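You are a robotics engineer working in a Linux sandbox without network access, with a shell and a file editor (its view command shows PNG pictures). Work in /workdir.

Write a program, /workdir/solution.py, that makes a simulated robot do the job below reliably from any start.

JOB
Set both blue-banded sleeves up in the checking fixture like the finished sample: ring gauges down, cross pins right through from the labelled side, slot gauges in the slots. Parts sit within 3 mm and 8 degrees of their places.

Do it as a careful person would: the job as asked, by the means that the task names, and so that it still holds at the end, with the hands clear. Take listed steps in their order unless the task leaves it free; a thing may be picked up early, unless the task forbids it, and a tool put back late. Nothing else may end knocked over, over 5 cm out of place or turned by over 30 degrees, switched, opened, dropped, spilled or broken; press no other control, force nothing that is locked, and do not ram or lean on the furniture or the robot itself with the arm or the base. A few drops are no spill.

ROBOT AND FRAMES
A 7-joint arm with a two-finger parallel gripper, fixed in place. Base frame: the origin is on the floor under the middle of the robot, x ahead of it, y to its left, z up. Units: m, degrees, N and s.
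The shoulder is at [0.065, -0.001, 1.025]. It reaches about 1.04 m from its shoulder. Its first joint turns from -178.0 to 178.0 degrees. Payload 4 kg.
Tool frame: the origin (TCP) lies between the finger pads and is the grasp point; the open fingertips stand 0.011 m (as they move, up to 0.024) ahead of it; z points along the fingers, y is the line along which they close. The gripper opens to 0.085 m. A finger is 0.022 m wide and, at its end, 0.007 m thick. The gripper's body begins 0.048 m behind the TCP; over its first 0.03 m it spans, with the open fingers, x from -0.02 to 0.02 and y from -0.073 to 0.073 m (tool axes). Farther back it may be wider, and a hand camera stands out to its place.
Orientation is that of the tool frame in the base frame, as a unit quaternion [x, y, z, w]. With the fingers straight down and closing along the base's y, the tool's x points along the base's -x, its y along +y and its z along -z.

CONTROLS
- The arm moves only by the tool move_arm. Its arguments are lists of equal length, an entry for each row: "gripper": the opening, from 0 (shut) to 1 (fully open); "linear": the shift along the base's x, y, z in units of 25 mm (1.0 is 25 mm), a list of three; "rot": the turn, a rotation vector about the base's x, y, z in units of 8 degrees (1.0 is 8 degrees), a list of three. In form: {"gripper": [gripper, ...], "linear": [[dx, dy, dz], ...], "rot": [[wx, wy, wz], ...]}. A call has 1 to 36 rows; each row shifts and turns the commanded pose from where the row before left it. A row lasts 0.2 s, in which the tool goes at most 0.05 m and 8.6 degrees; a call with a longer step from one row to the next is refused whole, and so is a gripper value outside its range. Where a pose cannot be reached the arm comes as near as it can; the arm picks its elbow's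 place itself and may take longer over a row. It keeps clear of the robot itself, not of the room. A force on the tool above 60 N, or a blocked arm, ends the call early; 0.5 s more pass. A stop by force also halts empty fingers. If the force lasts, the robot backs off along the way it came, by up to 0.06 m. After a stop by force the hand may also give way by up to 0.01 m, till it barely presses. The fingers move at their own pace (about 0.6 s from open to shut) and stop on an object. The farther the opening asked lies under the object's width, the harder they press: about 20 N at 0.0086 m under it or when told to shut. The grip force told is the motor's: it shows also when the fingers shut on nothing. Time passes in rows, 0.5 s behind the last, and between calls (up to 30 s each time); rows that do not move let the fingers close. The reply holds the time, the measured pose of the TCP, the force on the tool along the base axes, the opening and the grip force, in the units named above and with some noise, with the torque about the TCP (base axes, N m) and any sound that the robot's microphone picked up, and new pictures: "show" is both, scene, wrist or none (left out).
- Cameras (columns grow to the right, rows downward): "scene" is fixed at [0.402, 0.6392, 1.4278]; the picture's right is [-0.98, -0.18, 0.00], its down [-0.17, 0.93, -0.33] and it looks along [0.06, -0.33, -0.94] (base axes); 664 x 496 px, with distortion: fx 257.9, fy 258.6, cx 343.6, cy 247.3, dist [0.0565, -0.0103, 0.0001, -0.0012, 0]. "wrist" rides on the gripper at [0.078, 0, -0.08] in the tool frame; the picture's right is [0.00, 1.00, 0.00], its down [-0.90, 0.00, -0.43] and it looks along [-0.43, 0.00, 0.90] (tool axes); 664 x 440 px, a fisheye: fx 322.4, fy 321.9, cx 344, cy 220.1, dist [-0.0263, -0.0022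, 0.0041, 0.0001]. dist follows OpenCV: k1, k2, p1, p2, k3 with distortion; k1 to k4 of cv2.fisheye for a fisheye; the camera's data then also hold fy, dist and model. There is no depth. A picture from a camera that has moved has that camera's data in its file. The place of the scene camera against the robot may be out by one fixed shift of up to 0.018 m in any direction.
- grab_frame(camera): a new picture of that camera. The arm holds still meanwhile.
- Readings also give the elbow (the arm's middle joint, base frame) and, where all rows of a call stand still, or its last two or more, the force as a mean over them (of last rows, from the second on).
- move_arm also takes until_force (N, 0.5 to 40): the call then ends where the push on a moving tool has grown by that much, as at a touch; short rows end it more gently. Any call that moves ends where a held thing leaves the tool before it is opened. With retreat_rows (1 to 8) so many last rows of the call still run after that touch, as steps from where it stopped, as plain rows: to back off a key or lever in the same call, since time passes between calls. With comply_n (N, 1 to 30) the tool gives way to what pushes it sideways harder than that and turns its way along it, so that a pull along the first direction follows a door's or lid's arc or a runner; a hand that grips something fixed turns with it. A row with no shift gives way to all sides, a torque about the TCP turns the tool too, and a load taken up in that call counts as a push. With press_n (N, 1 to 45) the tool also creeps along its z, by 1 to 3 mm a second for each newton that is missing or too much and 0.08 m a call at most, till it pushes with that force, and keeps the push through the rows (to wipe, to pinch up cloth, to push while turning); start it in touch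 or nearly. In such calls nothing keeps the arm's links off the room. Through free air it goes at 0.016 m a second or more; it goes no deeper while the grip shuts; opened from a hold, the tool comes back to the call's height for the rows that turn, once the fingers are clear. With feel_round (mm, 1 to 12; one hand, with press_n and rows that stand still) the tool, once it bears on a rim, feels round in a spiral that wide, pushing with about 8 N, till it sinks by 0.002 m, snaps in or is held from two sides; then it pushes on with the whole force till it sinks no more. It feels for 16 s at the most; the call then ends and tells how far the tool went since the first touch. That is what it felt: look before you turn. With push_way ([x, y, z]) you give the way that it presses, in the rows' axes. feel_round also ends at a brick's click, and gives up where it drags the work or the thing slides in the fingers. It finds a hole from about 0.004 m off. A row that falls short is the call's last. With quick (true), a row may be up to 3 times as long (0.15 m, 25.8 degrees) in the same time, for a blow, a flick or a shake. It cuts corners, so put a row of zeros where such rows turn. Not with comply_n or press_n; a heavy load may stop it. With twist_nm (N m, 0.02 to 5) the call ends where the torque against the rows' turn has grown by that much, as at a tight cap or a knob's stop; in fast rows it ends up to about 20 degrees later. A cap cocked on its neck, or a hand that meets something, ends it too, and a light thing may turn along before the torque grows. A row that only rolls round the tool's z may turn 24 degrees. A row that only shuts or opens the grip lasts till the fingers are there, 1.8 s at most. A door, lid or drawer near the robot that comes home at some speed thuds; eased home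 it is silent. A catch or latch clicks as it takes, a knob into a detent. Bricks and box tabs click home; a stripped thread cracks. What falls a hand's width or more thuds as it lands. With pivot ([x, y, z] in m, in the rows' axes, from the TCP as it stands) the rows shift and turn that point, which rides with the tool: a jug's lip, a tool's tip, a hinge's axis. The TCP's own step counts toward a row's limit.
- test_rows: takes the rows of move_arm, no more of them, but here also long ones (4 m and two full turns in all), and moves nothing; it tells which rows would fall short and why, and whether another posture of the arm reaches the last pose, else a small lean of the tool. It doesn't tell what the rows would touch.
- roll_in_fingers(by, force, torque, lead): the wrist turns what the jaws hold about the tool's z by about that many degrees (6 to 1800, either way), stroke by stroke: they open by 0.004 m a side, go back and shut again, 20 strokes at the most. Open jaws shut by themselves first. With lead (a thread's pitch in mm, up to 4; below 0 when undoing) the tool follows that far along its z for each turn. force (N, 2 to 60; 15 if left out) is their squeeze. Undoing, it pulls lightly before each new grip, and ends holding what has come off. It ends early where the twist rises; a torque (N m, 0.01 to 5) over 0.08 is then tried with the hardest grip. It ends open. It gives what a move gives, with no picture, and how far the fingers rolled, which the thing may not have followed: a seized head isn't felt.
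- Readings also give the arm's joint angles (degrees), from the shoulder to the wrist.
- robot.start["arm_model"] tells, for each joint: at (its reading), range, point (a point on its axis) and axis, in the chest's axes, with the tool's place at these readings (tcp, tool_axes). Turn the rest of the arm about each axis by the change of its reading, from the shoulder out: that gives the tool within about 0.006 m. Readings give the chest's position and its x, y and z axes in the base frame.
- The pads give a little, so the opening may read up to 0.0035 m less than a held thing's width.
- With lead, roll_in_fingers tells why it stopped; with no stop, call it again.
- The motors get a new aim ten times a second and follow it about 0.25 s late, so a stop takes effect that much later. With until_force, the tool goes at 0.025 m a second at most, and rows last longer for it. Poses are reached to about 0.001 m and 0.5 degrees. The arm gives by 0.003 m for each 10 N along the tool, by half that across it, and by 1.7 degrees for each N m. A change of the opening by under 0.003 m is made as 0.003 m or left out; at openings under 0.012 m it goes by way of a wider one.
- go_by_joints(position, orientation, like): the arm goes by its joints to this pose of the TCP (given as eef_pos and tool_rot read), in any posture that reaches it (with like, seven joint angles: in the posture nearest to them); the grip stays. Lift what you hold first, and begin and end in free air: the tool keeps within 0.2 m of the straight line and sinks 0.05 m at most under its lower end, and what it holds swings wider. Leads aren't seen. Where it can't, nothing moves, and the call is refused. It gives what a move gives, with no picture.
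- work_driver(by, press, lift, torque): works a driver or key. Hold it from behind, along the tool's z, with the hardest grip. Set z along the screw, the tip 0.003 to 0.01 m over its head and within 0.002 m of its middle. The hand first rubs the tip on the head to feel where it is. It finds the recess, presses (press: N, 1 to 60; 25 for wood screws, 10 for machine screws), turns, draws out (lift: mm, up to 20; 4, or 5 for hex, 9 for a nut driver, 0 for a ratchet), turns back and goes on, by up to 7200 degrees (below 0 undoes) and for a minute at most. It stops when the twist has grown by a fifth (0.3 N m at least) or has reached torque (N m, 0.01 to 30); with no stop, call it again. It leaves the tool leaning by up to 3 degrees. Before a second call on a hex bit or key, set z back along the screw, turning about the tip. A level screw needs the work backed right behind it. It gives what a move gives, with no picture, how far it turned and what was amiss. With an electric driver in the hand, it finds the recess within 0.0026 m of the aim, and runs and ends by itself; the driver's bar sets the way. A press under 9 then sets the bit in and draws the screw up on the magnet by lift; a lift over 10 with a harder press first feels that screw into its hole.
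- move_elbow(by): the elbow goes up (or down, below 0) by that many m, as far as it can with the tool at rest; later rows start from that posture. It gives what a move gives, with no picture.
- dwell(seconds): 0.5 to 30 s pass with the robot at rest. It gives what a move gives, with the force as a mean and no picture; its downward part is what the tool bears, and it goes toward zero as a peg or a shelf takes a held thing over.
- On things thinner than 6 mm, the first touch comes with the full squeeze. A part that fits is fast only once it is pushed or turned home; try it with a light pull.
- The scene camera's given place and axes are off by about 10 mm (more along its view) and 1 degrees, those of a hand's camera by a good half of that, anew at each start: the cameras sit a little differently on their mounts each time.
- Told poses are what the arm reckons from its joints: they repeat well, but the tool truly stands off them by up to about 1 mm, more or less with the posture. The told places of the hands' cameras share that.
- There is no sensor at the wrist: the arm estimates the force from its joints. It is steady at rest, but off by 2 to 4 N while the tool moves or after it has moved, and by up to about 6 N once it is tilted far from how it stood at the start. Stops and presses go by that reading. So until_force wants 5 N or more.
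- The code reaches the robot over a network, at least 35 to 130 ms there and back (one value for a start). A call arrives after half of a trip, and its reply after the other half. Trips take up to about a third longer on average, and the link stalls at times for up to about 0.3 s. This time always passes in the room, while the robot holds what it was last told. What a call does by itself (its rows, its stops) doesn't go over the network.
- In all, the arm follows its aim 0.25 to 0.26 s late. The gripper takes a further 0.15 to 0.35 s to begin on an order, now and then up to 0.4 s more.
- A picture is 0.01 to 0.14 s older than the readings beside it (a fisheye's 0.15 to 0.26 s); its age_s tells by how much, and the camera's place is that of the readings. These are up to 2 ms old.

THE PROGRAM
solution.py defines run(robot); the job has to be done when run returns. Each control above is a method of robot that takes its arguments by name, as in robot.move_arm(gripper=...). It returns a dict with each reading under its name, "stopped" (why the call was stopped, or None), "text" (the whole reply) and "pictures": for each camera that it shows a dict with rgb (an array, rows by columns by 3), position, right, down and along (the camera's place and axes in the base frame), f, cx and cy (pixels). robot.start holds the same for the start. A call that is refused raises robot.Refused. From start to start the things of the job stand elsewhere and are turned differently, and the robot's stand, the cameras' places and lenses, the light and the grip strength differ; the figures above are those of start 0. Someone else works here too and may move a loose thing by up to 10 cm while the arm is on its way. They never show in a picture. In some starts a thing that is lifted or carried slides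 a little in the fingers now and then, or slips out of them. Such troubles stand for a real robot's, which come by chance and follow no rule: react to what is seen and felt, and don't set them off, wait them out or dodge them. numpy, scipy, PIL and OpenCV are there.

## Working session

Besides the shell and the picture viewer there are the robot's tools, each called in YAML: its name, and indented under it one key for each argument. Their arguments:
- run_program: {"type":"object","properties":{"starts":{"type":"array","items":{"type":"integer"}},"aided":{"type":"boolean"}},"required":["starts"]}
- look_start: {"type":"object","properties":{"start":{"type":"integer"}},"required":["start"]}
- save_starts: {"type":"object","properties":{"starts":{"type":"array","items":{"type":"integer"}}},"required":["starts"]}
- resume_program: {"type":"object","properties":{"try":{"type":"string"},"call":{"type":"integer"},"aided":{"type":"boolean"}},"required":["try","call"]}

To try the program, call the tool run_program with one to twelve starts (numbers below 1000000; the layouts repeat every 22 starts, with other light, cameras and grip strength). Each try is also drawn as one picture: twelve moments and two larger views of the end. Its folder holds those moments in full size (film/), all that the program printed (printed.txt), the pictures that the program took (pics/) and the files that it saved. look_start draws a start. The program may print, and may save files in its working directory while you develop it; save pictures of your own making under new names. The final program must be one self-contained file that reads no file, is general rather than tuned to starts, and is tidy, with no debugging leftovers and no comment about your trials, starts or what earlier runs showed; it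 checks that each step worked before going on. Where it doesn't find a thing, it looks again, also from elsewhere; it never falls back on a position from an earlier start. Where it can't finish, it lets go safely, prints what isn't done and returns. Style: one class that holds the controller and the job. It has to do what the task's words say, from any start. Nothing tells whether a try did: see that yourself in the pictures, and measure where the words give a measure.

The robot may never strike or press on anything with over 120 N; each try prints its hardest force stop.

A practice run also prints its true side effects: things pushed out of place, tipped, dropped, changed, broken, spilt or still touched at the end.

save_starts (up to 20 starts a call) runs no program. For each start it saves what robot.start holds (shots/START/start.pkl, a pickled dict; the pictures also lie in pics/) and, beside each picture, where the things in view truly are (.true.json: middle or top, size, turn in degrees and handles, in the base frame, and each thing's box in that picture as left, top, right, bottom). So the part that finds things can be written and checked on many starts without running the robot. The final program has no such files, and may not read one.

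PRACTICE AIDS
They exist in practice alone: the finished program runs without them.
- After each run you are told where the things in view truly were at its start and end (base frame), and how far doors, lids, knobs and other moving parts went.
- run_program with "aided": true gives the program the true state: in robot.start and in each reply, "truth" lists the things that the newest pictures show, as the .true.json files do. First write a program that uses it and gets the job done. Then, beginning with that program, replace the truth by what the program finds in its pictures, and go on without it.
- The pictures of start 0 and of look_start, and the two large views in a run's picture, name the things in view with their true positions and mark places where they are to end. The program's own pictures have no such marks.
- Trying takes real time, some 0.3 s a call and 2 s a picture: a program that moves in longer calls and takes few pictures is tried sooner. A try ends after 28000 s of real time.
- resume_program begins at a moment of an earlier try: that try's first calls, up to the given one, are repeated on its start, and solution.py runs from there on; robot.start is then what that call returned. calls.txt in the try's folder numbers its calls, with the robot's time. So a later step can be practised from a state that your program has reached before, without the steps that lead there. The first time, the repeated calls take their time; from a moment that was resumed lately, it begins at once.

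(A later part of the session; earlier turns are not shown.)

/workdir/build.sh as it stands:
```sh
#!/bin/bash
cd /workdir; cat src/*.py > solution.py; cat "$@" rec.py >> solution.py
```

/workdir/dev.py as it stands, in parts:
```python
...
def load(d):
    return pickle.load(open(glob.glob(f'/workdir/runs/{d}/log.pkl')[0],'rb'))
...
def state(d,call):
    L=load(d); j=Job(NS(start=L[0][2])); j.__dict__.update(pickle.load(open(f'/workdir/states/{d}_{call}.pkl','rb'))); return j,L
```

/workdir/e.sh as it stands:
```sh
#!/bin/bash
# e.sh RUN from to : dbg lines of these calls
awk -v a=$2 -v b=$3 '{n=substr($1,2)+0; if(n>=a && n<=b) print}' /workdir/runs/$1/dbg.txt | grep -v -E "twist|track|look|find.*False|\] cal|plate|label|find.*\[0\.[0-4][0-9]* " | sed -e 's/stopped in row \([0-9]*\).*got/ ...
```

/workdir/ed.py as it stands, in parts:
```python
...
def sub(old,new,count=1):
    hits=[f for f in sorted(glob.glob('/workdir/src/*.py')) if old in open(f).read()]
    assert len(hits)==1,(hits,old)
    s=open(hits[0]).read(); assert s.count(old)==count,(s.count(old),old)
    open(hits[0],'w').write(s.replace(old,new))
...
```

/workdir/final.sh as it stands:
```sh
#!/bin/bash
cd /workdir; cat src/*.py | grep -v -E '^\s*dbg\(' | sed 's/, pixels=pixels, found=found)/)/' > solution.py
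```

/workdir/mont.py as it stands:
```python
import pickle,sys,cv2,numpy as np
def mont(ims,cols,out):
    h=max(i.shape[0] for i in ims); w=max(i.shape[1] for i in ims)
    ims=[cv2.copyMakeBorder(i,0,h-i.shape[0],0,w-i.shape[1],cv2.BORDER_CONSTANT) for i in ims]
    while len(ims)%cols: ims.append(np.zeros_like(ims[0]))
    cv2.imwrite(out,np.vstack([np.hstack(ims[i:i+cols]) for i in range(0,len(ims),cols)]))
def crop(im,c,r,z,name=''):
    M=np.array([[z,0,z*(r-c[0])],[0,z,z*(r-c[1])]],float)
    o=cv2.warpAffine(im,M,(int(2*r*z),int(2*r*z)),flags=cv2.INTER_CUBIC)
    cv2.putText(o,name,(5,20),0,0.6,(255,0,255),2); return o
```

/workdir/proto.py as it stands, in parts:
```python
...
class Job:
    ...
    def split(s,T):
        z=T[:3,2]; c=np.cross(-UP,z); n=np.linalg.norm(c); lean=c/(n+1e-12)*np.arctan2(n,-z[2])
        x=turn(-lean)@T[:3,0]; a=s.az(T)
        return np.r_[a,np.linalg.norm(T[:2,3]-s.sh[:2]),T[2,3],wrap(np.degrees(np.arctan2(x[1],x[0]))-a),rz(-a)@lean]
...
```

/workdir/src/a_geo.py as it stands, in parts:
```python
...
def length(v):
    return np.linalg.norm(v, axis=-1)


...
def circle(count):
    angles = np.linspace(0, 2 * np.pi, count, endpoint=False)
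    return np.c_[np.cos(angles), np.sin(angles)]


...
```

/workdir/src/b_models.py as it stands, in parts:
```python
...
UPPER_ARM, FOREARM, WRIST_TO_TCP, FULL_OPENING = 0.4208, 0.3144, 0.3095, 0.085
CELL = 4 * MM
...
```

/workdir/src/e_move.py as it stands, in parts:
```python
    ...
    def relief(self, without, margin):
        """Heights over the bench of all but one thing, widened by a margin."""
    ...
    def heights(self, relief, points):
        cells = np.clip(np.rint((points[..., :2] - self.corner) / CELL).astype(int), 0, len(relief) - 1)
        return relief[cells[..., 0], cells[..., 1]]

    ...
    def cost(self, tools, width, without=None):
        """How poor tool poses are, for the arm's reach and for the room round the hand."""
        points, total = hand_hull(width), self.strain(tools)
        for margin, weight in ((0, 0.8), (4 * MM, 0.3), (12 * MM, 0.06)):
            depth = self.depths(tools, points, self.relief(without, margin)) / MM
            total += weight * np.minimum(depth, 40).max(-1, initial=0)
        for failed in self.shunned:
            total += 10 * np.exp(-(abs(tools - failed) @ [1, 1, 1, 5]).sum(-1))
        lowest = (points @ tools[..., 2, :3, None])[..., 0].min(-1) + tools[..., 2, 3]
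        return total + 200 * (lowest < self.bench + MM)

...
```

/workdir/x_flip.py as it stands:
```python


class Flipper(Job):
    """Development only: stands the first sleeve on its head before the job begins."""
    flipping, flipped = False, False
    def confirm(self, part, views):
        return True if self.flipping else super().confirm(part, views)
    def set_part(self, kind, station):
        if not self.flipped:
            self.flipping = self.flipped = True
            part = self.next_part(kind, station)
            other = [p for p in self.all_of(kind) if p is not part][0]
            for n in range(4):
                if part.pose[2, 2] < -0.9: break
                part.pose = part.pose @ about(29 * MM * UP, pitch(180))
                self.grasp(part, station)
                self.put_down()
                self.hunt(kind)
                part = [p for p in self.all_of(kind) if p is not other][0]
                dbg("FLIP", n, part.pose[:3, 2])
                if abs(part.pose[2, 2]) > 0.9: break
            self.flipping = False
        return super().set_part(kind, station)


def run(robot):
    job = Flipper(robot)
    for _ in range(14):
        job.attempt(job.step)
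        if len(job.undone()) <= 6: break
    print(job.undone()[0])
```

View /workdir/runs/025_start54/film/03_53s.png

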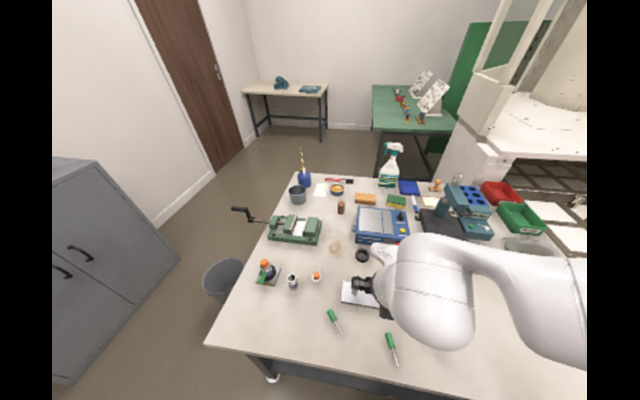

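```bash
cd /workdir && cat src/f_fixture.py src/g_parts.py; sed -n 1,100p src/b_models.py
```

```text
    # --------------------------------------------------------------------------------- the fixture

    def spot_plate(self, view, benches):
        """The fixture, where a steel rectangle of its size with bare bench round it shows in a view; else None."""
        camera, best, step = view.tool @ self.mount, (1.2, None), 0.01
        for heading in range(0, 180, 4):
            ways = place(yaw(heading), grid(*[np.arange(-130, 130) * step] * 2, [-1]))
            pixels = project(view.lens, ways @ camera[:3, :3])
            paints = (pick(view.paints, pixels, cv2.INTER_NEAREST) * within(view, pixels)).reshape(260, 260)
            steel, bare = np.float32(paints == STEEL) + 0.5 * np.float32(paints > STEEL), np.float32(paints == BENCH)
            for bench in benches:
                depth = camera[2, 3] - bench - PLATE_TOP
                inner, outer = np.rint(np.array([(0.07, 0.19), (0.1, 0.22)]) / depth / step).astype(int)
                rim = cv2.blur(bare, outer) * outer.prod() - cv2.blur(bare, inner) * inner.prod()
                scores = cv2.blur(steel, inner) + rim / (outer.prod() - inner.prod())
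                if scores.max() > best[0]:
                    top = camera[:3, 3] + depth * ways[scores.argmax()]
                    best = scores.max(), shift(top - PLATE_TOP * UP) @ yaw(heading)
        dbg("plate", best[0])
        if best[1] is None:
            return None
        plate = SimpleNamespace(kind=FIXTURE, pose=best[1])
        self.fit([plate], [view], by((20, 20, 20 * (len(benches) > 1)), (0, 0, 12)), (8, 6, 4, 3, 2))
        dbg("fixture", plate.support, plate.pose[:3, 3] / MM)
        return plate if plate.support > 0.5 else None

    def find_fixture(self):
        """Looks along the bench, to both sides of where the arm starts, till the fixture shows."""
        ahead = bearing(self.tool[:3, 3] - self.shoulder)
        for radius in (0.55, 0.42, 0.68):
            for heading in sorted(range(-60, 121, 30), key=lambda heading: abs(heading - (ahead + 30) / 2)):
                self.travel(shift(self.shoulder) @ yaw(heading) @ shift([radius, 0, 0]) @ grip_turn(0, 22))
                plate = self.spot_plate(self.look(), self.shoulder[2] - np.arange(0.16, 0.42, 0.015))
                if plate:
                    return plate
        raise Mishap("the fixture was not found")

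    def lettering(self, side, views):
        """How strongly print shows on one long side of the plate."""
        strip = grid(np.arange(-44, 44, 0.5), [35 * side], np.arange(5, 11.1, 1.5)) * MM
        contrasts = [0]
        for view in views:
            camera = view.tool @ self.mount
            sights = place(self.fixture.pose, strip) - camera[:3, 3]
            pixels = project(view.lens, sights @ camera[:3, :3])
            facing = -side * unit(sights.mean(0)) @ self.fixture.pose[:3, 1]
            hidden = cast([view.hand], camera[:3, 3], unit(sights))[0] < length(sights)
            if facing > 0.25 and within(view, pixels).all() and not hidden.any():
                grey = pick(view.image, pixels).mean(1).reshape(-1, 5)
                contrasts.append((grey - cv2.blur(grey, (1, 21))).std() / grey.mean())
        return max(contrasts)

    def calibrate(self):
        """Measures the fixture, the bench's height and the camera's mount together, from views all round."""
        fixture, views = self.fixture, []
        for x, y, heading in ((0.03, 0, -80), (0, -0.13, 0), (-0.03, -0.13, 80), (0, 0.13, 0), (-0.1, -0.09, -40)):
            view, before = self.look_at(fixture.pose, (x, y, 0.245), heading), fixture.pose
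            guesses = [before @ shift(offset) for offset in 16 * MM * grid((-1, 0, 1), (-1, 0, 1), [0])]
            self.best_fit(fixture, guesses, [view], by(10, (1, 1, 4)), (12, 8, 5, 3, 2))
            view.hints[FIXTURE], fixture.pose = fixture.pose, before
            views.append(view)
            self.fit([fixture], views, on_the_level, (10, 7, 5, 3, 2), calibrate=True)
            dbg("cal", self.mount[:3, 3] / MM, self.bench / MM, fixture.support)
        if fixture.support < 0.6:
            self.shunned += [view.tool for view in views]
            raise Mishap("the views of the fixture do not agree")
        return views

    def get_bearings(self):
        """Finds the fixture, its labelled side and the parts, and calibrates the camera on them."""
        self.things, self.bench, self.clutter, self.mount = [], None, None, self.told_mount
        fixture = self.find_fixture()
        if fixture.pose[:3, 1] @ (fixture.pose[:3, 3] - self.shoulder) < 0:
            fixture.pose = fixture.pose @ yaw(180)
        self.fixture, self.things, self.bench = fixture, [fixture], fixture.pose[2, 3]
        views = self.calibrate()
        self.area = fixture.pose
        front, back = (self.lettering(side, views) for side in (-1, 1))
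        dbg("label", front, back)
        if back > max(2 * front, 0.035):
            fixture.pose = fixture.pose @ yaw(180)
        self.corner = self.area[:2, 3] - 0.7
        self.clutter, self.sightings = np.full((350, 350), 0.16, np.float32), np.zeros((350, 350), int)
        for view in views:
            self.carve(view)
        views += self.sweep(self.area, np.linspace(-0.3, 0.3, 5))
        for kind in (SAMPLE, *ORDER):
            self.search(kind, views[-5:], [False])
        well_modelled = [thing for thing in self.things if thing.kind != SAMPLE]
        self.fit(well_modelled, views, on_the_level, (4, 3, 2), calibrate=True)
        dbg("cal", self.mount[:3, 3] / MM, self.bench / MM, fixture.support)
        self.ready = True

    def track_fixture(self, views):
        """Measures where the fixture, which stands loose, is now; what is on it goes along."""
        fixture, before = self.fixture, self.fixture.pose
        riders = [part for part in self.things
                  if part is not fixture and part is not self.held and self.on_fixture(part)]
        self.fit([fixture], views, by((2, 2, 0), (0, 0, 2)), (10, 6, 4, 3, 2))
        dbg("track", fixture.in_sight, fixture.support, gap(before, fixture.pose)[[0, 1, 5]] / [MM, MM, DEG])
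        moved = fixture.in_sight > 40 and fixture.support < 0.4
        if moved or fixture.in_sight <= 40:
            fixture.pose = before
        if moved:
            fixture.pose = self.find_fixture_again()
        for part in riders:
            part.pose = fixture.pose @ inverse(before) @ part.pose
        return not moved

    def find_fixture_again(self):
        """The fixture's pose after it was moved, from views round where it stood."""
        before, things = self.fixture.pose, self.things
        for x, y in ((0, -0.03), (0.08, 0.04), (-0.08, 0.04), (0, -0.1)):
            view = self.look_at(self.area @ shift(place(inverse(self.area) @ before, [x, y, 0])), (0, -0.02, 0.36))
            self.things = []
            plate = self.spot_plate(view, [self.bench])
            self.things = things
            if plate:
                return plate.pose @ yaw(0 if plate.pose[:3, 1] @ before[:3, 1] > 0 else 180)
        raise Mishap("the fixture is no longer in sight")

    # ----------------------------------------------------------------------------------- the parts

    def all_of(self, kind):
        return [thing for thing in self.things if thing.kind == kind]

    def on_fixture(self, part):
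        above = underside(part) > self.bench + 8 * MM
        return above and (abs(place(inverse(self.fixture.pose), mark_of(part))[:2]) < (0.11, 0.06)).all()

    def claimed(self, kind, point):
        """Whether a point belongs to a part that is known already, or to the finished sample."""
        return (any(length(point - mark_of(other)) < PARTS[kind].size for other in self.all_of(kind))
                or any(length((point - sample.pose[:3, 3])[:2]) < 0.045 for sample in self.all_of(SAMPLE)))

    def search(self, kind, views, ways, guesses=()):
        """Adds the parts of a kind that the views show: as they stand on the bench, or lying any way."""
        finds = [self.recognise(kind, point, views, any_way) for any_way in ways
                 for point in [*self.spots(kind, views, any_way), *guesses] if not self.claimed(kind, point)]
        for part in sorted(filter(None, finds), key=lambda part: -part.score):
            rests = abs(underside(part) - self.bench) < 5 * MM or self.on_fixture(part)
            wanted = len(self.all_of(kind)) < (1 if kind == SAMPLE else 2) and not self.claimed(kind, mark_of(part))
            dbg("find", kind, part.pose[:3, 3] / MM, part.pose[:3, 2], np.array([part.support, part.likeness]), rests, wanted)
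            refuted = any(length(point - mark_of(part)) < 0.025 for point in self.refuted)
            # Little of a standing sleeve's band shows from above.
            if rests and wanted and part.support > 0.5 and part.score > 1.08 - 0.16 * (kind == SLEEVE) + 0.2 * refuted:
                if kind == RING and part.pose[2, 2] < 0:
                    part.pose = part.pose @ about(PARTS[RING].mark * UP, pitch(180))
                self.things.append(part)
                self.doubtful |= kind != SAMPLE and self.engaged(part)

    def sweep(self, frame, offsets):
        """Pictures from a row of places along a frame's x."""
        return [self.look_at(frame @ shift([x, 0.01, 0]), (0, -0.05, 0.33)) for x in offsets]

    def look_round(self, point):
        """Pictures of the bench under a point, from its left, its front and its right."""
        frame = shift((point - self.area[:3, 3]) * [1, 1, 0]) @ self.area
        return [self.look_at(frame, eye) for eye in ((-0.15, 0.05, 0.3), (0, -0.1, 0.3), (0.15, 0.05, 0.3))]

    def hunting_views(self, guesses):
        """Sets of pictures: round the places where a part may be, then over the whole bench."""
        for point in guesses:
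            yield self.look_round(point)
        for y, angle, half, count in ((0.03, 0, 0.4, 7), (0.17, 0, 0.33, 6), (-0.08, 0, 0.5, 8), (0.08, 20, 0.3, 6)):
            yield self.sweep(self.area @ shift([0, y, 0]) @ yaw(angle), np.linspace(-half, half, count))

    def hunt(self, kind):
        """Looks for one more part of a kind."""
        known, guesses = len(self.all_of(kind)), self.last_seen.pop(kind, [])
        for views in self.hunting_views(guesses):
            self.search(SAMPLE, views, [False] * (not self.all_of(SAMPLE)))
            self.search(kind, views, [False, True], guesses)
            if len(self.all_of(kind)) > known:
                return
        raise Hopeless(f"a {kind} was not found")

    def lose(self, part, why):
        """Forgets a part's pose, and gives the mishap to raise."""
        self.things = [other for other in self.things if other is not part]
        self.last_seen[part.kind] = [mark_of(part)]
        return Mishap(f"a {part.kind} {why}")

    def seat(self, kind, station):
        return self.fixture.pose @ shift([STATIONS[station], 0, PLATE_TOP]) @ PARTS[kind].seat

    def way_in(self, kind, station):
        return self.seat(kind, station)[:3, 2] * np.sign(PARTS[kind].stroke)

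    def shortfall(self, part, station):
        """How far a part still has to go along its way in; infinite unless it is on that way."""
        own, stroke = inverse(self.seat(part.kind, station)) @ part.pose, PARTS[part.kind].stroke
        short = -own[2, 3] * np.sign(stroke)
        entered = -4 * MM < short < abs(stroke) - 1.5 * MM
        return short if entered and length(own[:2, 3]) < 3.5 * MM and angle_between(own[:3, 2], UP) < 8 else np.inf

    def engaged(self, part):
        return any(np.isfinite(self.shortfall(part, station)) for station in STATIONS)

    def seated(self, part, station, leeway=2 * MM):
        askew = abs(wrap(bearing(part.pose[:3, 0]) - bearing(self.fixture.pose[:3, 0]), 90)) * (part.kind == SLEEVE)
        return self.shortfall(part, station) < leeway and askew < 5.5

    def undone(self):
        return [(kind, station) for kind in ORDER for station in STATIONS
                if not any(self.seated(part, station) for part in self.all_of(kind))]

    def next_part(self, kind, station):
        """The nearest part of a kind that is not in its place yet."""
        free = [part for part in self.all_of(kind) if not any(self.seated(part, other) for other in STATIONS)]
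        return min(free, key=lambda part: length(part.pose[:3, 3] - self.seat(kind, station)[:3, 3]))

    def inspect(self, part, views):
        """Measures a part on the fixture afresh."""
        self.best_fit(part, [part.pose], views, by((0.7, 0.7, 3), (1, 1, 0)), axes=part.pose[:3, :3], presumed=1)
        if part.kind == SLEEVE:
            part.pose = part.pose @ yaw(sum(self.notches(part, view) for view in views).argmax())
        dbg("inspect", part.kind, np.array([part.support, part.likeness]), [(s, gap(np.eye(4), inverse(self.seat(part.kind, s)) @ part.pose) / ([MM] * 3 + [DEG] * 3)) for s in STATIONS if np.isfinite(self.shortfall(part, s))])
        if not plausible(part):
            raise self.lose(part, "is not where it was put")

FIXTURE, SAMPLE, SLEEVE, RING, PIN, GAUGE = "fixture", "sample", "sleeve", "ring gauge", "cross pin", "slot gauge"
PLATE_TOP = 16 * MM
SHAPES = {
    FIXTURE: [box(94.6, 34.6, 0, 15.4, STEEL)]
    + [drum(*post, STEEL, x=x) for x in (-50, 50) for post in ((10.5, 15.4, 63.3), (8.3, 63.3, 65.8))],
    SLEEVE: [drum(17, 0.5, 19.8, STEEL, 10.9), drum(17, 19.8, 29.6, BLUE, 10.9), drum(17, 29.6, 57, STEEL, 10.9)],
    RING: [drum(27.6, 0.5, 17.3, DARK, 17.6)],
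    PIN: [prism(9.7 * circle(6), -17, 17, GREEN), drum(3, 17, 55, STEEL, trust=0.1),
          drum((3, 1.3), 55, 61, STEEL)],
    GAUGE: [drum(10, 0, 7, STEEL), drum(16.8, 7, 10.8, STEEL), drum(11.7, 10.8, 29.3, ORANGE),
            drum(10.8, 29.3, 30.7, ORANGE)],
    SAMPLE: [drum(36, 0, 16, STEEL), drum(28, 16, 34, DARK), drum(17, 34, 46, BLUE), drum(17, 46, 78, STEEL),
             drum(11.7, 78, 97.5, ORANGE)],
}
SKINS = {kind: outlines(solids, np.ones(3), 3 * MM)[0] for kind, solids in SHAPES.items()}
PIN_REST = 8.6 * MM
UPPER_ARM, FOREARM, WRIST_TO_TCP, FULL_OPENING = 0.4208, 0.3144, 0.3095, 0.085
CELL = 4 * MM
# Limits for the cost of a pose of the tool.
CRAMPED, FEASIBLE, IMPOSSIBLE = 9, 40, 150


def lying(heading):
    """The turn of a part that lies with its axis along a heading."""
    return yaw(heading) @ pitch(90) @ yaw(90)


def hold(height, width, bite, tilts, floor=-1000, roll=0, final=True, penalty=0):
    """A place to grip a part, in mm: the fingertips reach the bite past its axis, but stay above the floor.

    Tilts are those of the hand against the axis; with a roll of 90 the fingers close along it.
    A hold that is not final only serves to put the part down another way.
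    """
    return SimpleNamespace(height=height * MM, width=width * MM, bite=bite * MM, tilts=tilts, floor=floor * MM,
                           roll=roll, final=final, penalty=penalty)


FROM_ABOVE, FROM_BELOW, ACROSS = np.arange(-70, 71, 5), np.arange(120, 241, 10), np.arange(60, 121, 5)
# paint: what a part is known by; mark: where that lies along its axis; size: how far it spreads from there;
# seat: its pose at the foot of a post; turns: how many turns about its axis will do there;
# stroke: the way along its axis from the first touch to the seat; force: the push that ends that way;
# leeway: how far short of the seat it may be let go; rests: slopes of its axis at rest, with how poor each is;
# rocking: from how many degrees off a rest it safely settles into it.
PARTS = {
    SLEEVE: SimpleNamespace(
        paint=BLUE, mark=25 * MM, size=18 * MM, seat=np.eye(4), turns=4, stroke=-50 * MM, force=9, leeway=10 * MM,
        rests={90: 0, 0: 30}, rocking=14,
        holds=[hold(42, 34, 16, FROM_ABOVE), hold(14, 34, 14, FROM_BELOW, final=False),
               hold(29, 58, 12, (-90, 90), roll=90, final=False, penalty=5)]),
    RING: SimpleNamespace(
        paint=DARK, mark=9 * MM, size=29 * MM, seat=np.eye(4), turns=24, stroke=-58 * MM, force=9, leeway=8 * MM,
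        rests={90: 0, -90: 0}, rocking=35,
        holds=[hold(9, 56, 7, FROM_ABOVE, floor=2), hold(9, 56, 8, (-130, -50, 50, 130), final=False)]),
    PIN: SimpleNamespace(
        paint=GREEN, mark=0, size=20 * MM, seat=shift([0, -35.7 * MM, 37 * MM]) @ lying(90), turns=24, stroke=43 * MM,
        force=6, leeway=2 * MM, rests={0: 0}, rocking=15,
        holds=[hold(0, 20, 7, ACROSS), hold(-8, 20, 7, ACROSS, penalty=3), hold(0, 20, 7, (30, 150), final=False)]),
    GAUGE: SimpleNamespace(
        paint=ORANGE, mark=21 * MM, size=16 * MM, seat=shift(51 * MM * UP), turns=24, stroke=-7 * MM, force=7,
        leeway=2 * MM, rests={90: 0, 0: 30}, rocking=26,
        holds=[hold(21, 24, 8.5, FROM_ABOVE, floor=12.5), hold(9, 34, 8, np.r_[60:301:10], final=False)]),
    SAMPLE: SimpleNamespace(paint=ORANGE, mark=88 * MM, size=16 * MM),
}
ORDER, STATIONS = (SLEEVE, RING, PIN, GAUGE), {"left": -50 * MM, "right": 50 * MM}


def mark_of(thing):
    return place(thing.pose, PARTS[thing.kind].mark * UP)


def underside(thing):
    return place(thing.pose, SKINS[thing.kind])[:, 2].min()


def plausible(part, least=0.45):
    """Whether enough of a part's edges and paint showed where the last fit has put it."""
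    return part.support + 0.4 * part.likeness > least and part.likeness > 0.15


def fingertip(width):
    """How far the fingertips stand ahead of the TCP at an opening."""
    return (24 - 13 * (width / 0.085) ** 2) * MM


def hand_body(tool, width):
    """The palm, links and fingers as the camera sees them, drawn in the plane in which they move."""
    half, tip = width / MM / 2, fingertip(width) / MM
    solids = [prism([(-40, -130), (40, -130), (40, -64), (-40, -64)], -32, 32, HAND)]
    for start, end, thickness, breadth in (
            ((half + 3.7, tip), (half + 3.7, tip - 38), 3.9, 11.3),
            ((half + 10, tip - 9), (half + 10, tip - 45), 6, 8),
            ((half + 1, tip - 45), (half + 30, tip - 52), 6.5, 13.5),
            ((half + 7.5, tip - 44), (13, -78), 6.5, 20),
            ((half + 24, tip - 50), (56 + half / 5, -64 - half / 1.8), 7.5, 13),
            ((28, -76), (56 + half / 5, -62 - half / 1.8), 12, 10)):
        for side in (1, -1):
            a, b = np.multiply([start, end], (side, 1))
            aside = unit(b - a)[::-1] * [1, -1] * thickness
            solids.append(prism([a + aside, b + aside, b - aside, a - aside], -breadth, breadth, HAND))
```

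```bash
cd /workdir && cat > t31.py <<'E'
from dev import *
for d in sorted(glob.glob('runs/02*')+glob.glob('runs/01[5-9]*')):
    d=d.split('/')[1]
    try: L=load(d)
    except Exception: continue
    W=[]
    for i,(n,kw,o) in enumerate(L):
        z=Rotation.from_quat(o['tool_rot']).as_matrix()[:,2]
        w=np.array(o['eef_pos'])-WRIST_TO_TCP*z
        W.append([i,*(w*1000),o['elbow'][2]*1000,length(w[:2]-[0.065,0])*1000])
    W=np.array(W)
    far=W[(W[:,5]>520)]
    print(d,'lowest wrist',W[W[:,3].argmin()].round(),'lowest far',far[far[:,3].argmin()].round() if len(far) else None,'elbow',W[:,4].min().round())
E
python t31.py
```

```text
015_start10 lowest wrist [   5.   72.  415. 1149. 1388.  415.] lowest far [  11.  158.  640. 1150. 1257.  647.] elbow 1257.0
015_start14 lowest wrist [  11.  290.  278. 1164. 1407.  357.] lowest far [   9.  605.  207. 1225. 1331.  578.] elbow 1324.0
015_start15 lowest wrist [   7.  377.  203. 1152. 1329.  372.] lowest far [  11.  278.  572. 1212. 1291.  611.] elbow 1291.0
015_start17 lowest wrist [   7.  545.   76. 1182. 1329.  486.] lowest far [   3.  527.  303. 1205. 1343.  553.] elbow 1258.0
015_start6 lowest wrist [   7.  548.   81. 1181. 1292.  490.] lowest far [   4.  533.  301. 1202. 1339.  557.] elbow 1239.0
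015_start7 lowest wrist [  11.  278.  353. 1147. 1326.  413.] lowest far [   3.  530.  297. 1197. 1318.  551.] elbow 1261.0
016_start11 lowest wrist [   5.  748.   -8. 1064. 1174.  683.] lowest far [   5.  748.   -8. 1064. 1174.  683.] elbow 1174.0
017_start14 lowest wrist [  11.  290.  274. 1165. 1404.  355.] lowest far [   9.  601.  204. 1225. 1335.  573.] elbow 1325.0
017_start18 lowest wrist [   7.  547.   81. 1183. 1370.  488.] lowest far [   4.  524.  300. 1200. 1312.  548.] elbow 1253.0
017_start19 lowest wrist [  12.  333.  297. 1162. 1395.  400.] lowest far [   7.  590.   48. 1188. 1313.  527.] elbow 1272.0
017_start6 lowest wrist [  12.  275.  352. 1153. 1391.  411.] lowest far [   3.  537.  294. 1209. 1342.  556.] elbow 1249.0
018_start14 lowest wrist [  84.  461.  580.  989. 1027.  702.] lowest far [  84.  461.  580.  989. 1027.  702.] elbow 1027.0
018_start18 lowest wrist [ 184.  648.  227. 1028. 1193.  626.] lowest far [ 184.  648.  227. 1028. 1193.  626.] elbow 1185.0
018_start19 lowest wrist [ 213.  749.   18. 1049. 1165.  684.] lowest far [ 213.  749.   18. 1049. 1165.  684.] elbow 1157.0
018_start6 lowest wrist [ 210.   12.  526.  936. 1104.  529.] lowest far [ 210.   12.  526.  936. 1104.  529.] elbow 1074.0
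019_start14 lowest wrist [  74.  602.  173. 1039. 1253.  564.] lowest far [  74.  602.  173. 1039. 1253.  564.] elbow 1185.0
019_start17 lowest wrist [  79.  722.  144. 1064. 1188.  673.] lowest far [  79.  722.  144. 1064. 1188.  673.] elbow 1188.0
019_start18 lowest wrist [  83.  665.  247. 1039. 1146.  649.] lowest far [  83.  665.  247. 1039. 1146.  649.] elbow 1146.0
019_start19 lowest wrist [  44.  749.    7. 1050. 1165.  684.] lowest far [  44.  749.    7. 1050. 1165.  684.] elbow 1131.0
020_start22 lowest wrist [ 564.  552.  -45.  932. 1079.  489.] lowest far [  43.  197.  568.  935. 1168.  583.] elbow 1000.0
020_start23 lowest wrist [  58.  344.  511.  994. 1206.  583.] lowest far [  58.  344.  511.  994. 1206.  583.] elbow 1122.0
020_start24 lowest wrist [  54.  300.  378.  940. 1148.  445.] lowest far [ 427.  625.  -63.  953. 1132.  564.] elbow 1085.0
020_start25 lowest wrist [ 221.  478.  382.  915. 1092.  562.] lowest far [ 221.  478.  382.  915. 1092.  562.] elbow 1092.0
020_start32 lowest wrist [ 132.  519.  116.  960. 1088.  468.] lowest far [  49.  178.  662. 1025. 1170.  672.] elbow 1088.0
020_start37 lowest wrist [  45.  365.  477. 1022. 1178.  564.] lowest far [  45.  365.  477. 1022. 1178.  564.] elbow 1178.0
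021_start22 lowest wrist [  49.  254.  527.  993. 1229.  559.] lowest far [  49.  254.  527.  993. 1229.  559.] elbow 1109.0
021_start24 lowest wrist [ 416.  398.  297.  926. 1188.  446.] lowest far [  49.  170.  518.  995. 1207.  528.] elbow 1174.0
021_start25 lowest wrist [  49.  274.  256.  924. 1236.  330.] lowest far [  55.  636.  344. 1058. 1166.  667.] elbow 1109.0
021_start26 lowest wrist [ 66. 399. 463. 955. 992. 571.] lowest far [ 66. 399. 463. 955. 992. 571.] elbow 992.0
021_start29 lowest wrist [ 205.  595.   40.  977. 1092.  532.] lowest far [ 205.  595.   40.  977. 1092.  532.] elbow 1092.0
021_start33 lowest wrist [  50.  265.  414.  916. 1004.  460.] lowest far [ 127.  610.  383. 1057. 1180.  666.] elbow 1004.0
022_start2 lowest wrist [  72.  268.  409.  932. 1181.  456.] lowest far [  50.  515.  428. 1028. 1207.  621.] elbow 1181.0
022_start7 lowest wrist [  83.  544.  492. 1049. 1160.  687.] lowest far [  83.  544.  492. 1049. 1160.  687.] elbow 1159.0
022_start9 lowest wrist [  82.  654.  353. 1039. 1141.  687.] lowest far [  82.  654.  353. 1039. 1141.  687.] elbow 1141.0
023_start44 lowest wrist [ 116.  577.  297. 1027. 1234.  592.] lowest far [ 116.  577.  297. 1027. 1234.  592.] elbow 1165.0
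023_start45 lowest wrist [  64.  594.  416. 1066. 1189.  673.] lowest far [  64.  594.  416. 1066. 1189.  673.] elbow 1189.0
023_start47 lowest wrist [  67.  467.  553. 1064. 1170.  684.] lowest far [  67.  467.  553. 1064. 1170.  684.] elbow 1170.0
023_start48 lowest wrist [ 177.  747.   75. 1055. 1164.  686.] lowest far [ 177.  747.   75. 1055. 1164.  686.] elbow 1164.0
023_start49 lowest wrist [  80.  681.  292. 1056. 1168.  682.] lowest far [  80.  681.  292. 1056. 1168.  682.] elbow 1165.0
023_start52 lowest wrist [  44.  733.  149. 1064. 1172.  685.] lowest far [  44.  733.  149. 1064. 1172.  685.] elbow 1171.0
023_start54 lowest wrist [  62.  425.  487. 1039. 1228.  605.] lowest far [  62.  425.  487. 1039. 1228.  605.] elbow 1180.0
023_start56 lowest wrist [  81.  582.  443. 1049. 1168.  681.] lowest far [  81.  582.  443. 1049. 1168.  681.] elbow 1168.0
023_start57 lowest wrist [ 199.  489.  169.  934. 1146.  457.] lowest far [ 229.  719.  -59. 1036. 1092.  656.] elbow 1090.0
023_start59 lowest wrist [  66.  247.  622. 1039. 1202.  648.] lowest far [  66.  247.  622. 1039. 1202.  648.] elbow 1172.0
024_start45 lowest wrist [  45.  134.  597.  932. 1109.  601.] lowest far [  45.  134.  597.  932. 1109.  601.] elbow 1109.0
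025_start47 lowest wrist [  57.  616.  202.  912. 1101.  587.] lowest far [  57.  616.  202.  912. 1101.  587.] elbow 1094.0
025_start54 lowest wrist [  75.  460.  497.  930. 1127.  635.] lowest far [  75.  460.  497.  930. 1127.  635.] elbow 1038.0
```

```bash
cd /workdir && python - <<'E'
import cv2,numpy as np
a=cv2.imread('shots/10/pics/000_scene.png')[40:260,300:520]
a=cv2.resize(a,None,fx=3,fy=3,interpolation=cv2.INTER_CUBIC)
b=cv2.imread('runs/025_start54/film/02_33s.png')[120:340,340:560]
b=cv2.resize(b,None,fx=3,fy=3,interpolation=cv2.INTER_CUBIC)
cv2.imwrite('v/a.png',np.hstack([a,b]))
E
cat runs/025_start54/printed.txt; cat mkstate.py
```

```text
Trouble: a sleeve has to be taken another way.
('ring gauge', 'left')
"""mkstate.py RUN CALL...: replays a run with the code that it ran, and saves the Job's state after those calls."""
import sys,pickle,copy,glob,numpy as np
from types import SimpleNamespace as NS
d=sys.argv[1]; calls=sorted(map(int,sys.argv[2:]))
src=open(f'/workdir/runs/{d}/solution.py').read().split('# ---- development trailer')[0]
G={}; exec(src,G); G['dbg']=lambda *a:None
L=pickle.load(open(f'/workdir/runs/{d}/log.pkl','rb'))
class R:
    start=L[0][2]; Refused=KeyError; i=0
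    def call(s,**kw):
        if s.i in calls:
            pickle.dump({k:v for k,v in j.__dict__.items() if k!='robot'},open(f'/workdir/states/{d}_{s.i}.pkl','wb')); print('saved',s.i)
        if s.i>=calls[-1]: raise SystemExit
        s.i+=1
        assert 'gripper' not in kw or len(kw['gripper'])==len(L[s.i][1]['gripper']),s.i
        return L[s.i][2]
    move_arm=go_by_joints=call
init=G['Job'].__init__
def hook(self,r):
    global j; j=self; init(self,r)
G['Job'].__init__=hook
try: G['run'](R())
except SystemExit: pass
```

View /workdir/v/a.png

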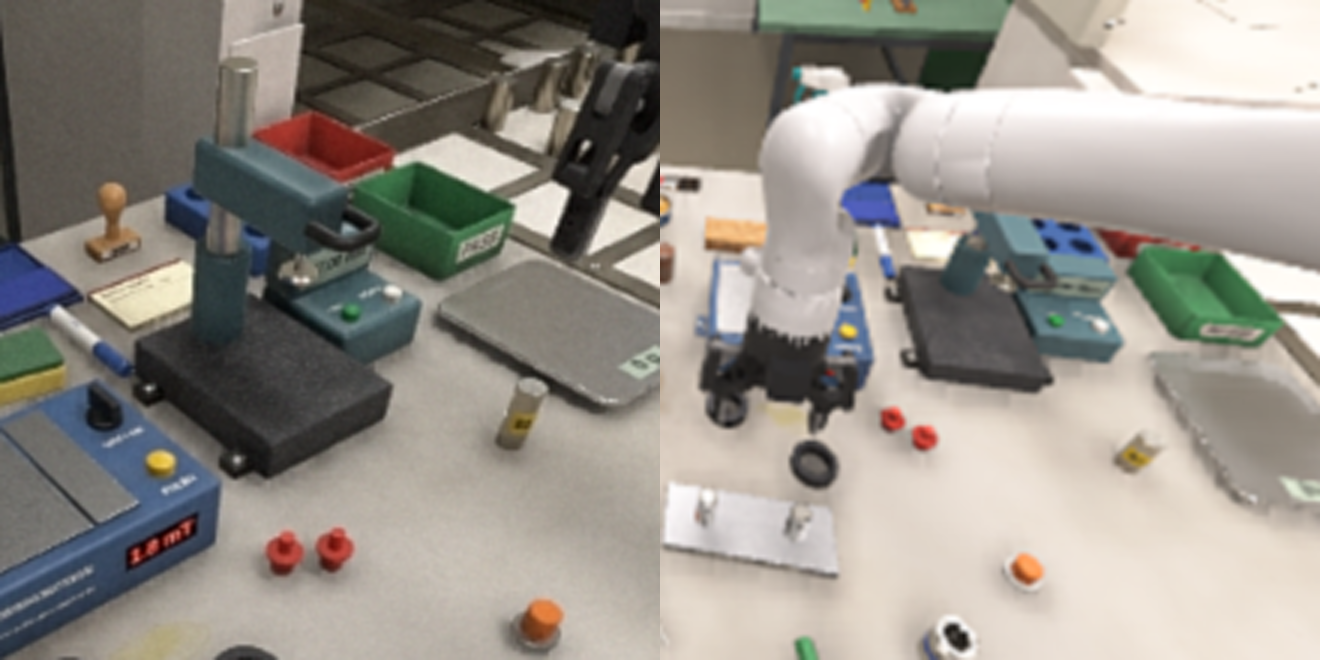

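```bash
cd /workdir && for r in 023_start44 023_start48 023_start49 023_start52 023_start57 023_start59 025_start54 025_start47; do (python mkstate.py $r 29 >/dev/null &) ; done; sleep 100; ls states | grep _29; cat > t32.py <<'E'
from dev import *
ims=[]
for d in '023_start44 023_start48 023_start49 023_start52 023_start57 023_start59 025_start54 025_start47'.split():
    j,L=state(d,29)
    R=j.relief(j.held,0.06); R0=j.relief(j.held,0)
    im=cv2.applyColorMap(np.uint8(np.clip(R0/0.16,0,1)*200+55*(R>0.11)),cv2.COLORMAP_JET)
    out=[]
    for i,(n,kw,o) in enumerate(L):
        if i<23: continue
        z=Rotation.from_quat(o['tool_rot']).as_matrix()[:,2]
        w=np.array(o['eef_pos'])-WRIST_TO_TCP*z
        p=(j.heights(R,w)>0.11)*np.interp(w[2]-j.bench,(0.25,0.30),(15,0))
        c=((w[:2]-j.corner)/CELL).astype(int)
        if w[2]-j.bench<0.3: cv2.circle(im,(int(c[1]),int(c[0])),2,(255,255,255),-1)
        if p>0: out.append((i,round(float(p),1)))
    print(d,out); ims.append(im[::-1,::-1])
cv2.imwrite('v/a.png',np.vstack([np.hstack(ims[:4]),np.hstack(ims[4:])]))
E
python t32.py
```

```text
Traceback (most recent call last):
  File "/workdir/t32.py", line 4, in <module>
    j,L=state(d,29)
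        ~~~~~^^^^^^
  File "/workdir/dev.py", line 49, in state
    L=load(d); j=Job(NS(start=L[0][2])); j.__dict__.update(pickle.load(open(f'/workdir/states/{d}_{call}.pkl','rb'))); return j,L
                                                                       ~~~~^^^^^^^^^^^^^^^^^^^^^^^^^^^^^^^^^^^^^^^^
FileNotFoundError: [Errno 2] No such file or directory: '/workdir/states/023_start44_29.pkl'
```

View /workdir/v/a.png

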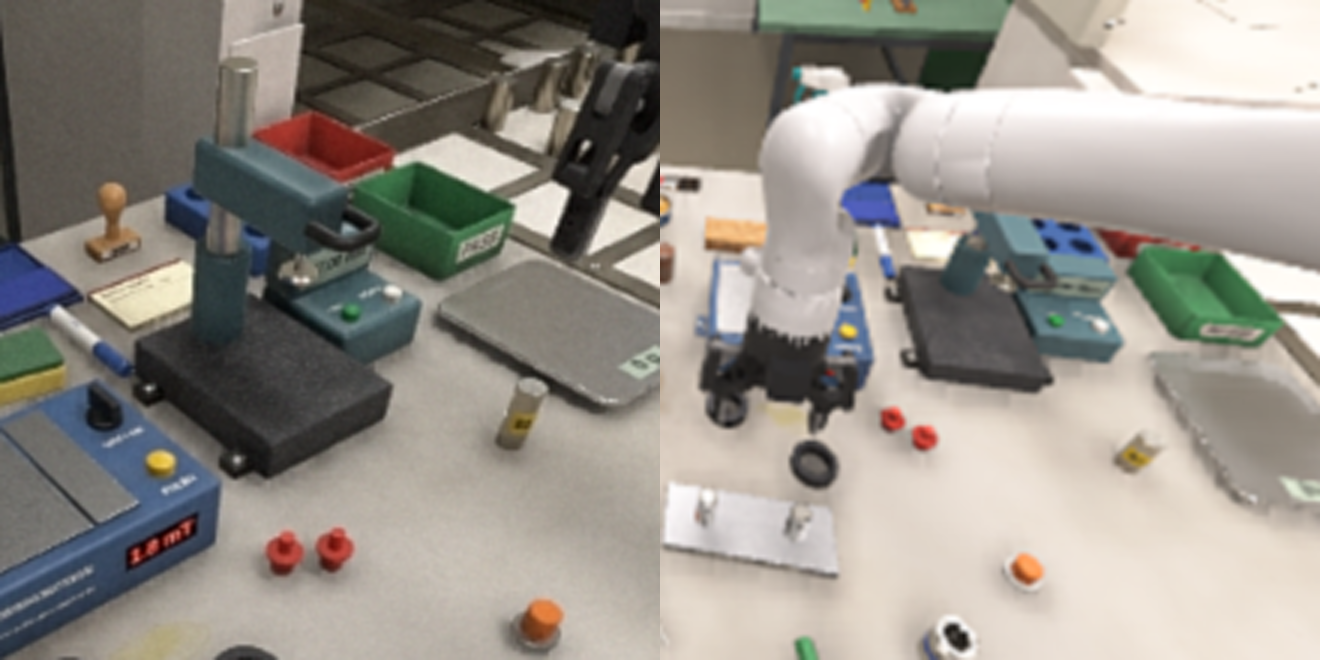

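```bash
cd /workdir && nproc; pgrep -fa mkstate; ls states | tail; sleep 60; pgrep -fa mkstate | wc -l; ls states | grep _29
```

```text
2
020_start22_302.pkl
020_start24_400.pkl
020_start25_393.pkl
020_start25_44.pkl
020_start25_508.pkl
020_start32_342.pkl
021_start25_40.pkl
021_start25_89.pkl
023_start45_134.pkl
023_start45_135.pkl
0
023_start44_29.pkl
023_start48_29.pkl
023_start49_29.pkl
023_start52_29.pkl
023_start57_29.pkl
023_start59_29.pkl
025_start47_29.pkl
025_start54_29.pkl
```

```bash
cd /workdir && python t32.py
```

```text
023_start44 []
023_start48 []
023_start49 []
023_start52 []
023_start57 []
023_start59 []
025_start54 [(30, 15.0), (31, 15.0), (32, 15.0), (33, 15.0), (34, 4.5), (35, 4.8), (57, 4.1), (58, 3.9), (59, 4.0)]
025_start47 []
```

View /workdir/v/a.png

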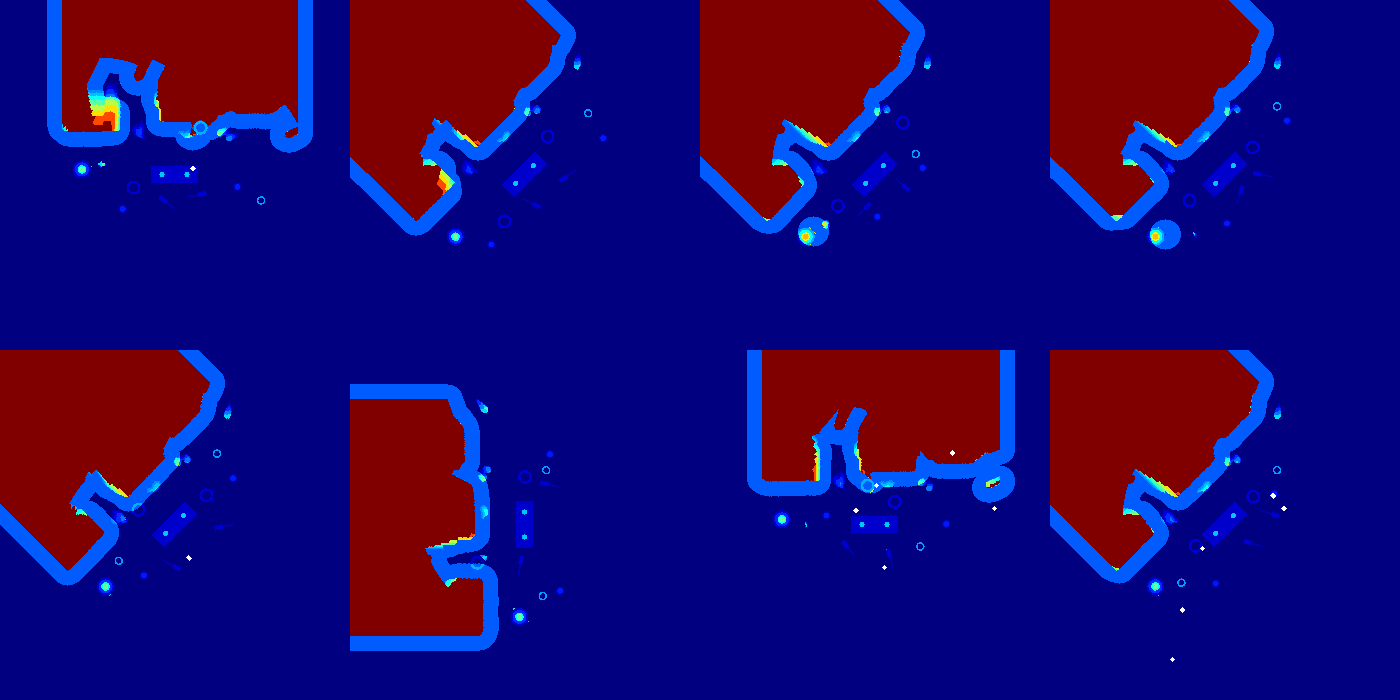

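```bash
cd /workdir && cat ed.py && python - <<'E'
from ed import *
sub('''        for failed in self.shunned:
            total += 10''','''        # The map doesn't tell how high its tallest things are, so a low wrist is kept from over them.
        wrist = tools[..., :3, 3] - WRIST_TO_TCP * tools[..., :3, 2]
        tall = self.heights(self.relief(without, 0.06), wrist) > 0.11
        total += tall * np.interp(wrist[..., 2] - self.bench, (0.22, 0.3), (40, 0))
        for failed in self.shunned:
            total += 10''')
E
./final.sh; python lint.py; ./build.sh x_flip.py; ./e.sh 025_start47 22 130 | grep -E "FLIP|find|plan|put down|TROUBLE|stopped"
```

```text
import glob
def sub(old,new,count=1):
    hits=[f for f in sorted(glob.glob('/workdir/src/*.py')) if old in open(f).read()]
    assert len(hits)==1,(hits,old)
    s=open(hits[0]).read(); assert s.count(old)==count,(s.count(old),old)
    open(hits[0],'w').write(s.replace(old,new))
def between(a,b,new):
    hits=[f for f in sorted(glob.glob('/workdir/src/*.py')) if a in open(f).read()]
    assert len(hits)==1,(hits,a)
    s=open(hits[0]).read(); i=s.index(a); k=len(s) if b is None else s.index(b,i+1)
    open(hits[0],'w').write(s[:i]+new+s[k:])
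unused def __init__
no doc __init__
1417 lines False
[27] find sample [304.42 713.78 735.65] [ 0. -0. 1.] [0.66 0.89] True True
[27] find sleeve [318.49 610.23 735.65] [-0. -0. 1.] [0.75 0.55] True True
[27] find sleeve [769. 227.67 735.65] [-0. -0. 1.] [0.7 0.53] True True
[27] find ring gauge [663. 323.19 735.65] [ 0. -0. 1.] [0.91 0.76] True True
[27] find ring gauge [466.41 552.52 735.65] [-0. -0. 1.] [0.9 0.71] True True
[27] find cross pin [482. 343.63 744.25] [-0.31 -0.95 0. ] [0.73 0.81] True True
[27] find slot gauge [675.4 238.12 735.65] [-0. 0. 1.] [0.85 0.86] True True
[27] find slot gauge [315.85 472.8 735.65] [0. 0. 1.] [0.83 0.78] True True
[27] plan sleeve 2.6 86.5 open 0.056 0.014 lean 30.0 heading 164.0
[33] put down 42.938 58 30.632 slope -2.033
[36] stopped r13 [ 0.69 -0.4 9.62]
[46] find sleeve [432.21 386.83 753.15] [-0.71 0.71 -0. ] [0.84 0.79] True True
[46] FLIP 0 [-0.71 0.71 -0. ]
[46] plan sleeve 9.6 12.2 open 0.056 0.042 lean 60.0 heading 135.0
[52] plan sleeve 9.6 12.2 open 0.056 0.042 lean 60.0 heading 135.0
[52] drag plan 0.070 [45 0] [0. 0.04 0. ]
[52] plan sleeve 9.6 12.1 open 0.056 0.042 lean 60.0 heading 135.0
[58] put down 2.472 -30 0.016 slope 89.671
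[60] stopped r15 [-0.75 -0.24 3.17]
[70] find sleeve [262.55 578.86 792.63] [-0. 0.01 -1. ] [0.73 0.41] True True
[70] FLIP 1 [-0. 0.01 -1. ]
[70] plan sleeve 2.7 86.5 open 0.056 0.014 lean 30.0 heading 137.0
[76] TROUBLE a sleeve has to be taken another way
[76] put down 43.551 58 30.692 slope -2.126
[88] find sleeve [260.21 582.02 752.91] [ 0.97 -0.26 -0.01] [0.86 0.83] True True
[88] plan sleeve 10.3 16.7 open 0.056 0.042 lean 50.0 heading 165.0
[94] plan sleeve 7.2 16.8 open 0.056 0.042 lean 30.0 heading -15.0
[94] drag plan 0.186 [75 0] [-0.04 0.02 0. ]
[94] plan sleeve 7.9 14.4 open 0.056 0.042 lean 50.0 heading 165.0
[106] stopped r20 [ 0.87 -0.41 4.32]
[111] plan sleeve 1.1 2.3 open 0.056 0.042 lean 15.0 heading 9.0
```

run_program:
  starts: [54]

```text
start 54: the program ran to its end; ended at 405 s after 143 calls; force stops 0; side effects: none; picture: runs/026_start54/film.png
truly, at the start (base frame, m): ring gauge middle [0.556, 0.447, 0.744], turned 0.0 degrees; blue-banded sleeve middle [0.398, 0.688, 0.764], turned 134.0 degrees; cross pin middle [0.305, 0.524, 0.743], turned 130.0 degrees; slot gauge middle [0.436, 0.612, 0.75], turned 125.0 degrees; ring gauge middle [0.49, 0.338, 0.744], turned -133.0 degrees; blue-banded sleeve middle [0.312, 0.237, 0.764], turned -138.0 degrees; cross pin middle [0.264, 0.356, 0.743], turned 106.0 degrees; slot gauge middle [0.402, 0.133, 0.75], turned 178.0 degrees; bore plug middle [0.545, 0.2, 0.753], turned 180.0 degrees; bore plug middle [0.565, 0.235, 0.753], turned 180.0 degrees; pulse button middle [0.655, 0.292, 0.81], slid to -0.0 (shut 0.0, open 0.004); comparator head middle [0.763, 0.1, 0.922], slid to 0.0003 (shut 0.0, open 0.042); setting master middle [0.56, -0.04, 0.765], turned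 180.0 degrees; demagnetiser power switch middle [0.73, 0.292, 0.816], turned to 0.0 degrees (shut 0.0, open 60.0); checking fixture middle [0.4, 0.42, 0.768], turned -90.0 degrees; comparator power button middle [0.742, -0.006, 0.79], slid to -0.0 (shut 0.0, open 0.004)
truly, at the end (base frame, m): ring gauge middle [0.556, 0.447, 0.744], turned 0.0 degrees; blue-banded sleeve middle [0.4, 0.47, 0.78], turned -91.0 degrees; cross pin middle [0.305, 0.524, 0.743], turned 130.0 degrees; slot gauge middle [0.436, 0.612, 0.75], turned 125.0 degrees; ring gauge middle [0.49, 0.338, 0.744], turned -133.0 degrees; blue-banded sleeve middle [0.4, 0.37, 0.78], turned 0.0 degrees; cross pin middle [0.264, 0.356, 0.743], turned 106.0 degrees; slot gauge middle [0.402, 0.133, 0.75], turned 178.0 degrees; checking fixture middle [0.4, 0.42, 0.768], turned -90.0 degrees; bore plug middle [0.565, 0.235, 0.753], turned 180.0 degrees; bore plug middle [0.545, 0.2, 0.753], turned 180.0 degrees; demagnetiser power switch middle [0.73, 0.292, 0.816], turned to 0.0 degrees (shut 0.0, open 60.0); glued sample middle [0.411, 0.79, 0.784], turned -90.0 degrees
truly, parts that move: pulse button slides from 0 (shut) to 4 (open) mm: -0 at the start, -0 to -0 on the way, -0 at the end; comparator head slides from 0 (shut) to 42 (open) mm: 0.3 at the start, 0.3 to 0.3 on the way, 0.3 at the end; demagnetiser power switch turns from 0 (shut) to 60 (open) degrees: 0 at the start, 0 to 0 on the way, 0 at the end; comparator power button slides from 0 (shut) to 4 (open) mm: -0 at the start, -0 to -0 on the way, -0 at the end; vice jaw slides from 0 (shut) to 36 (open) mm: 0 at the start, 0 to 0 on the way, 0 at the end; vice crank turns from 0 (shut) to 3240 (open) degrees: 0 at the start, 0 to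 0 on the way, 0 at the end; comparator zero button slides from 0 (shut) to 4 (open) mm: -0 at the start, -0 to -0 on the way, -0 at the end
Trouble: a sleeve has to be taken another way.
Trouble: a sleeve could not be reached with the fingers.
('ring gauge', 'left')
```

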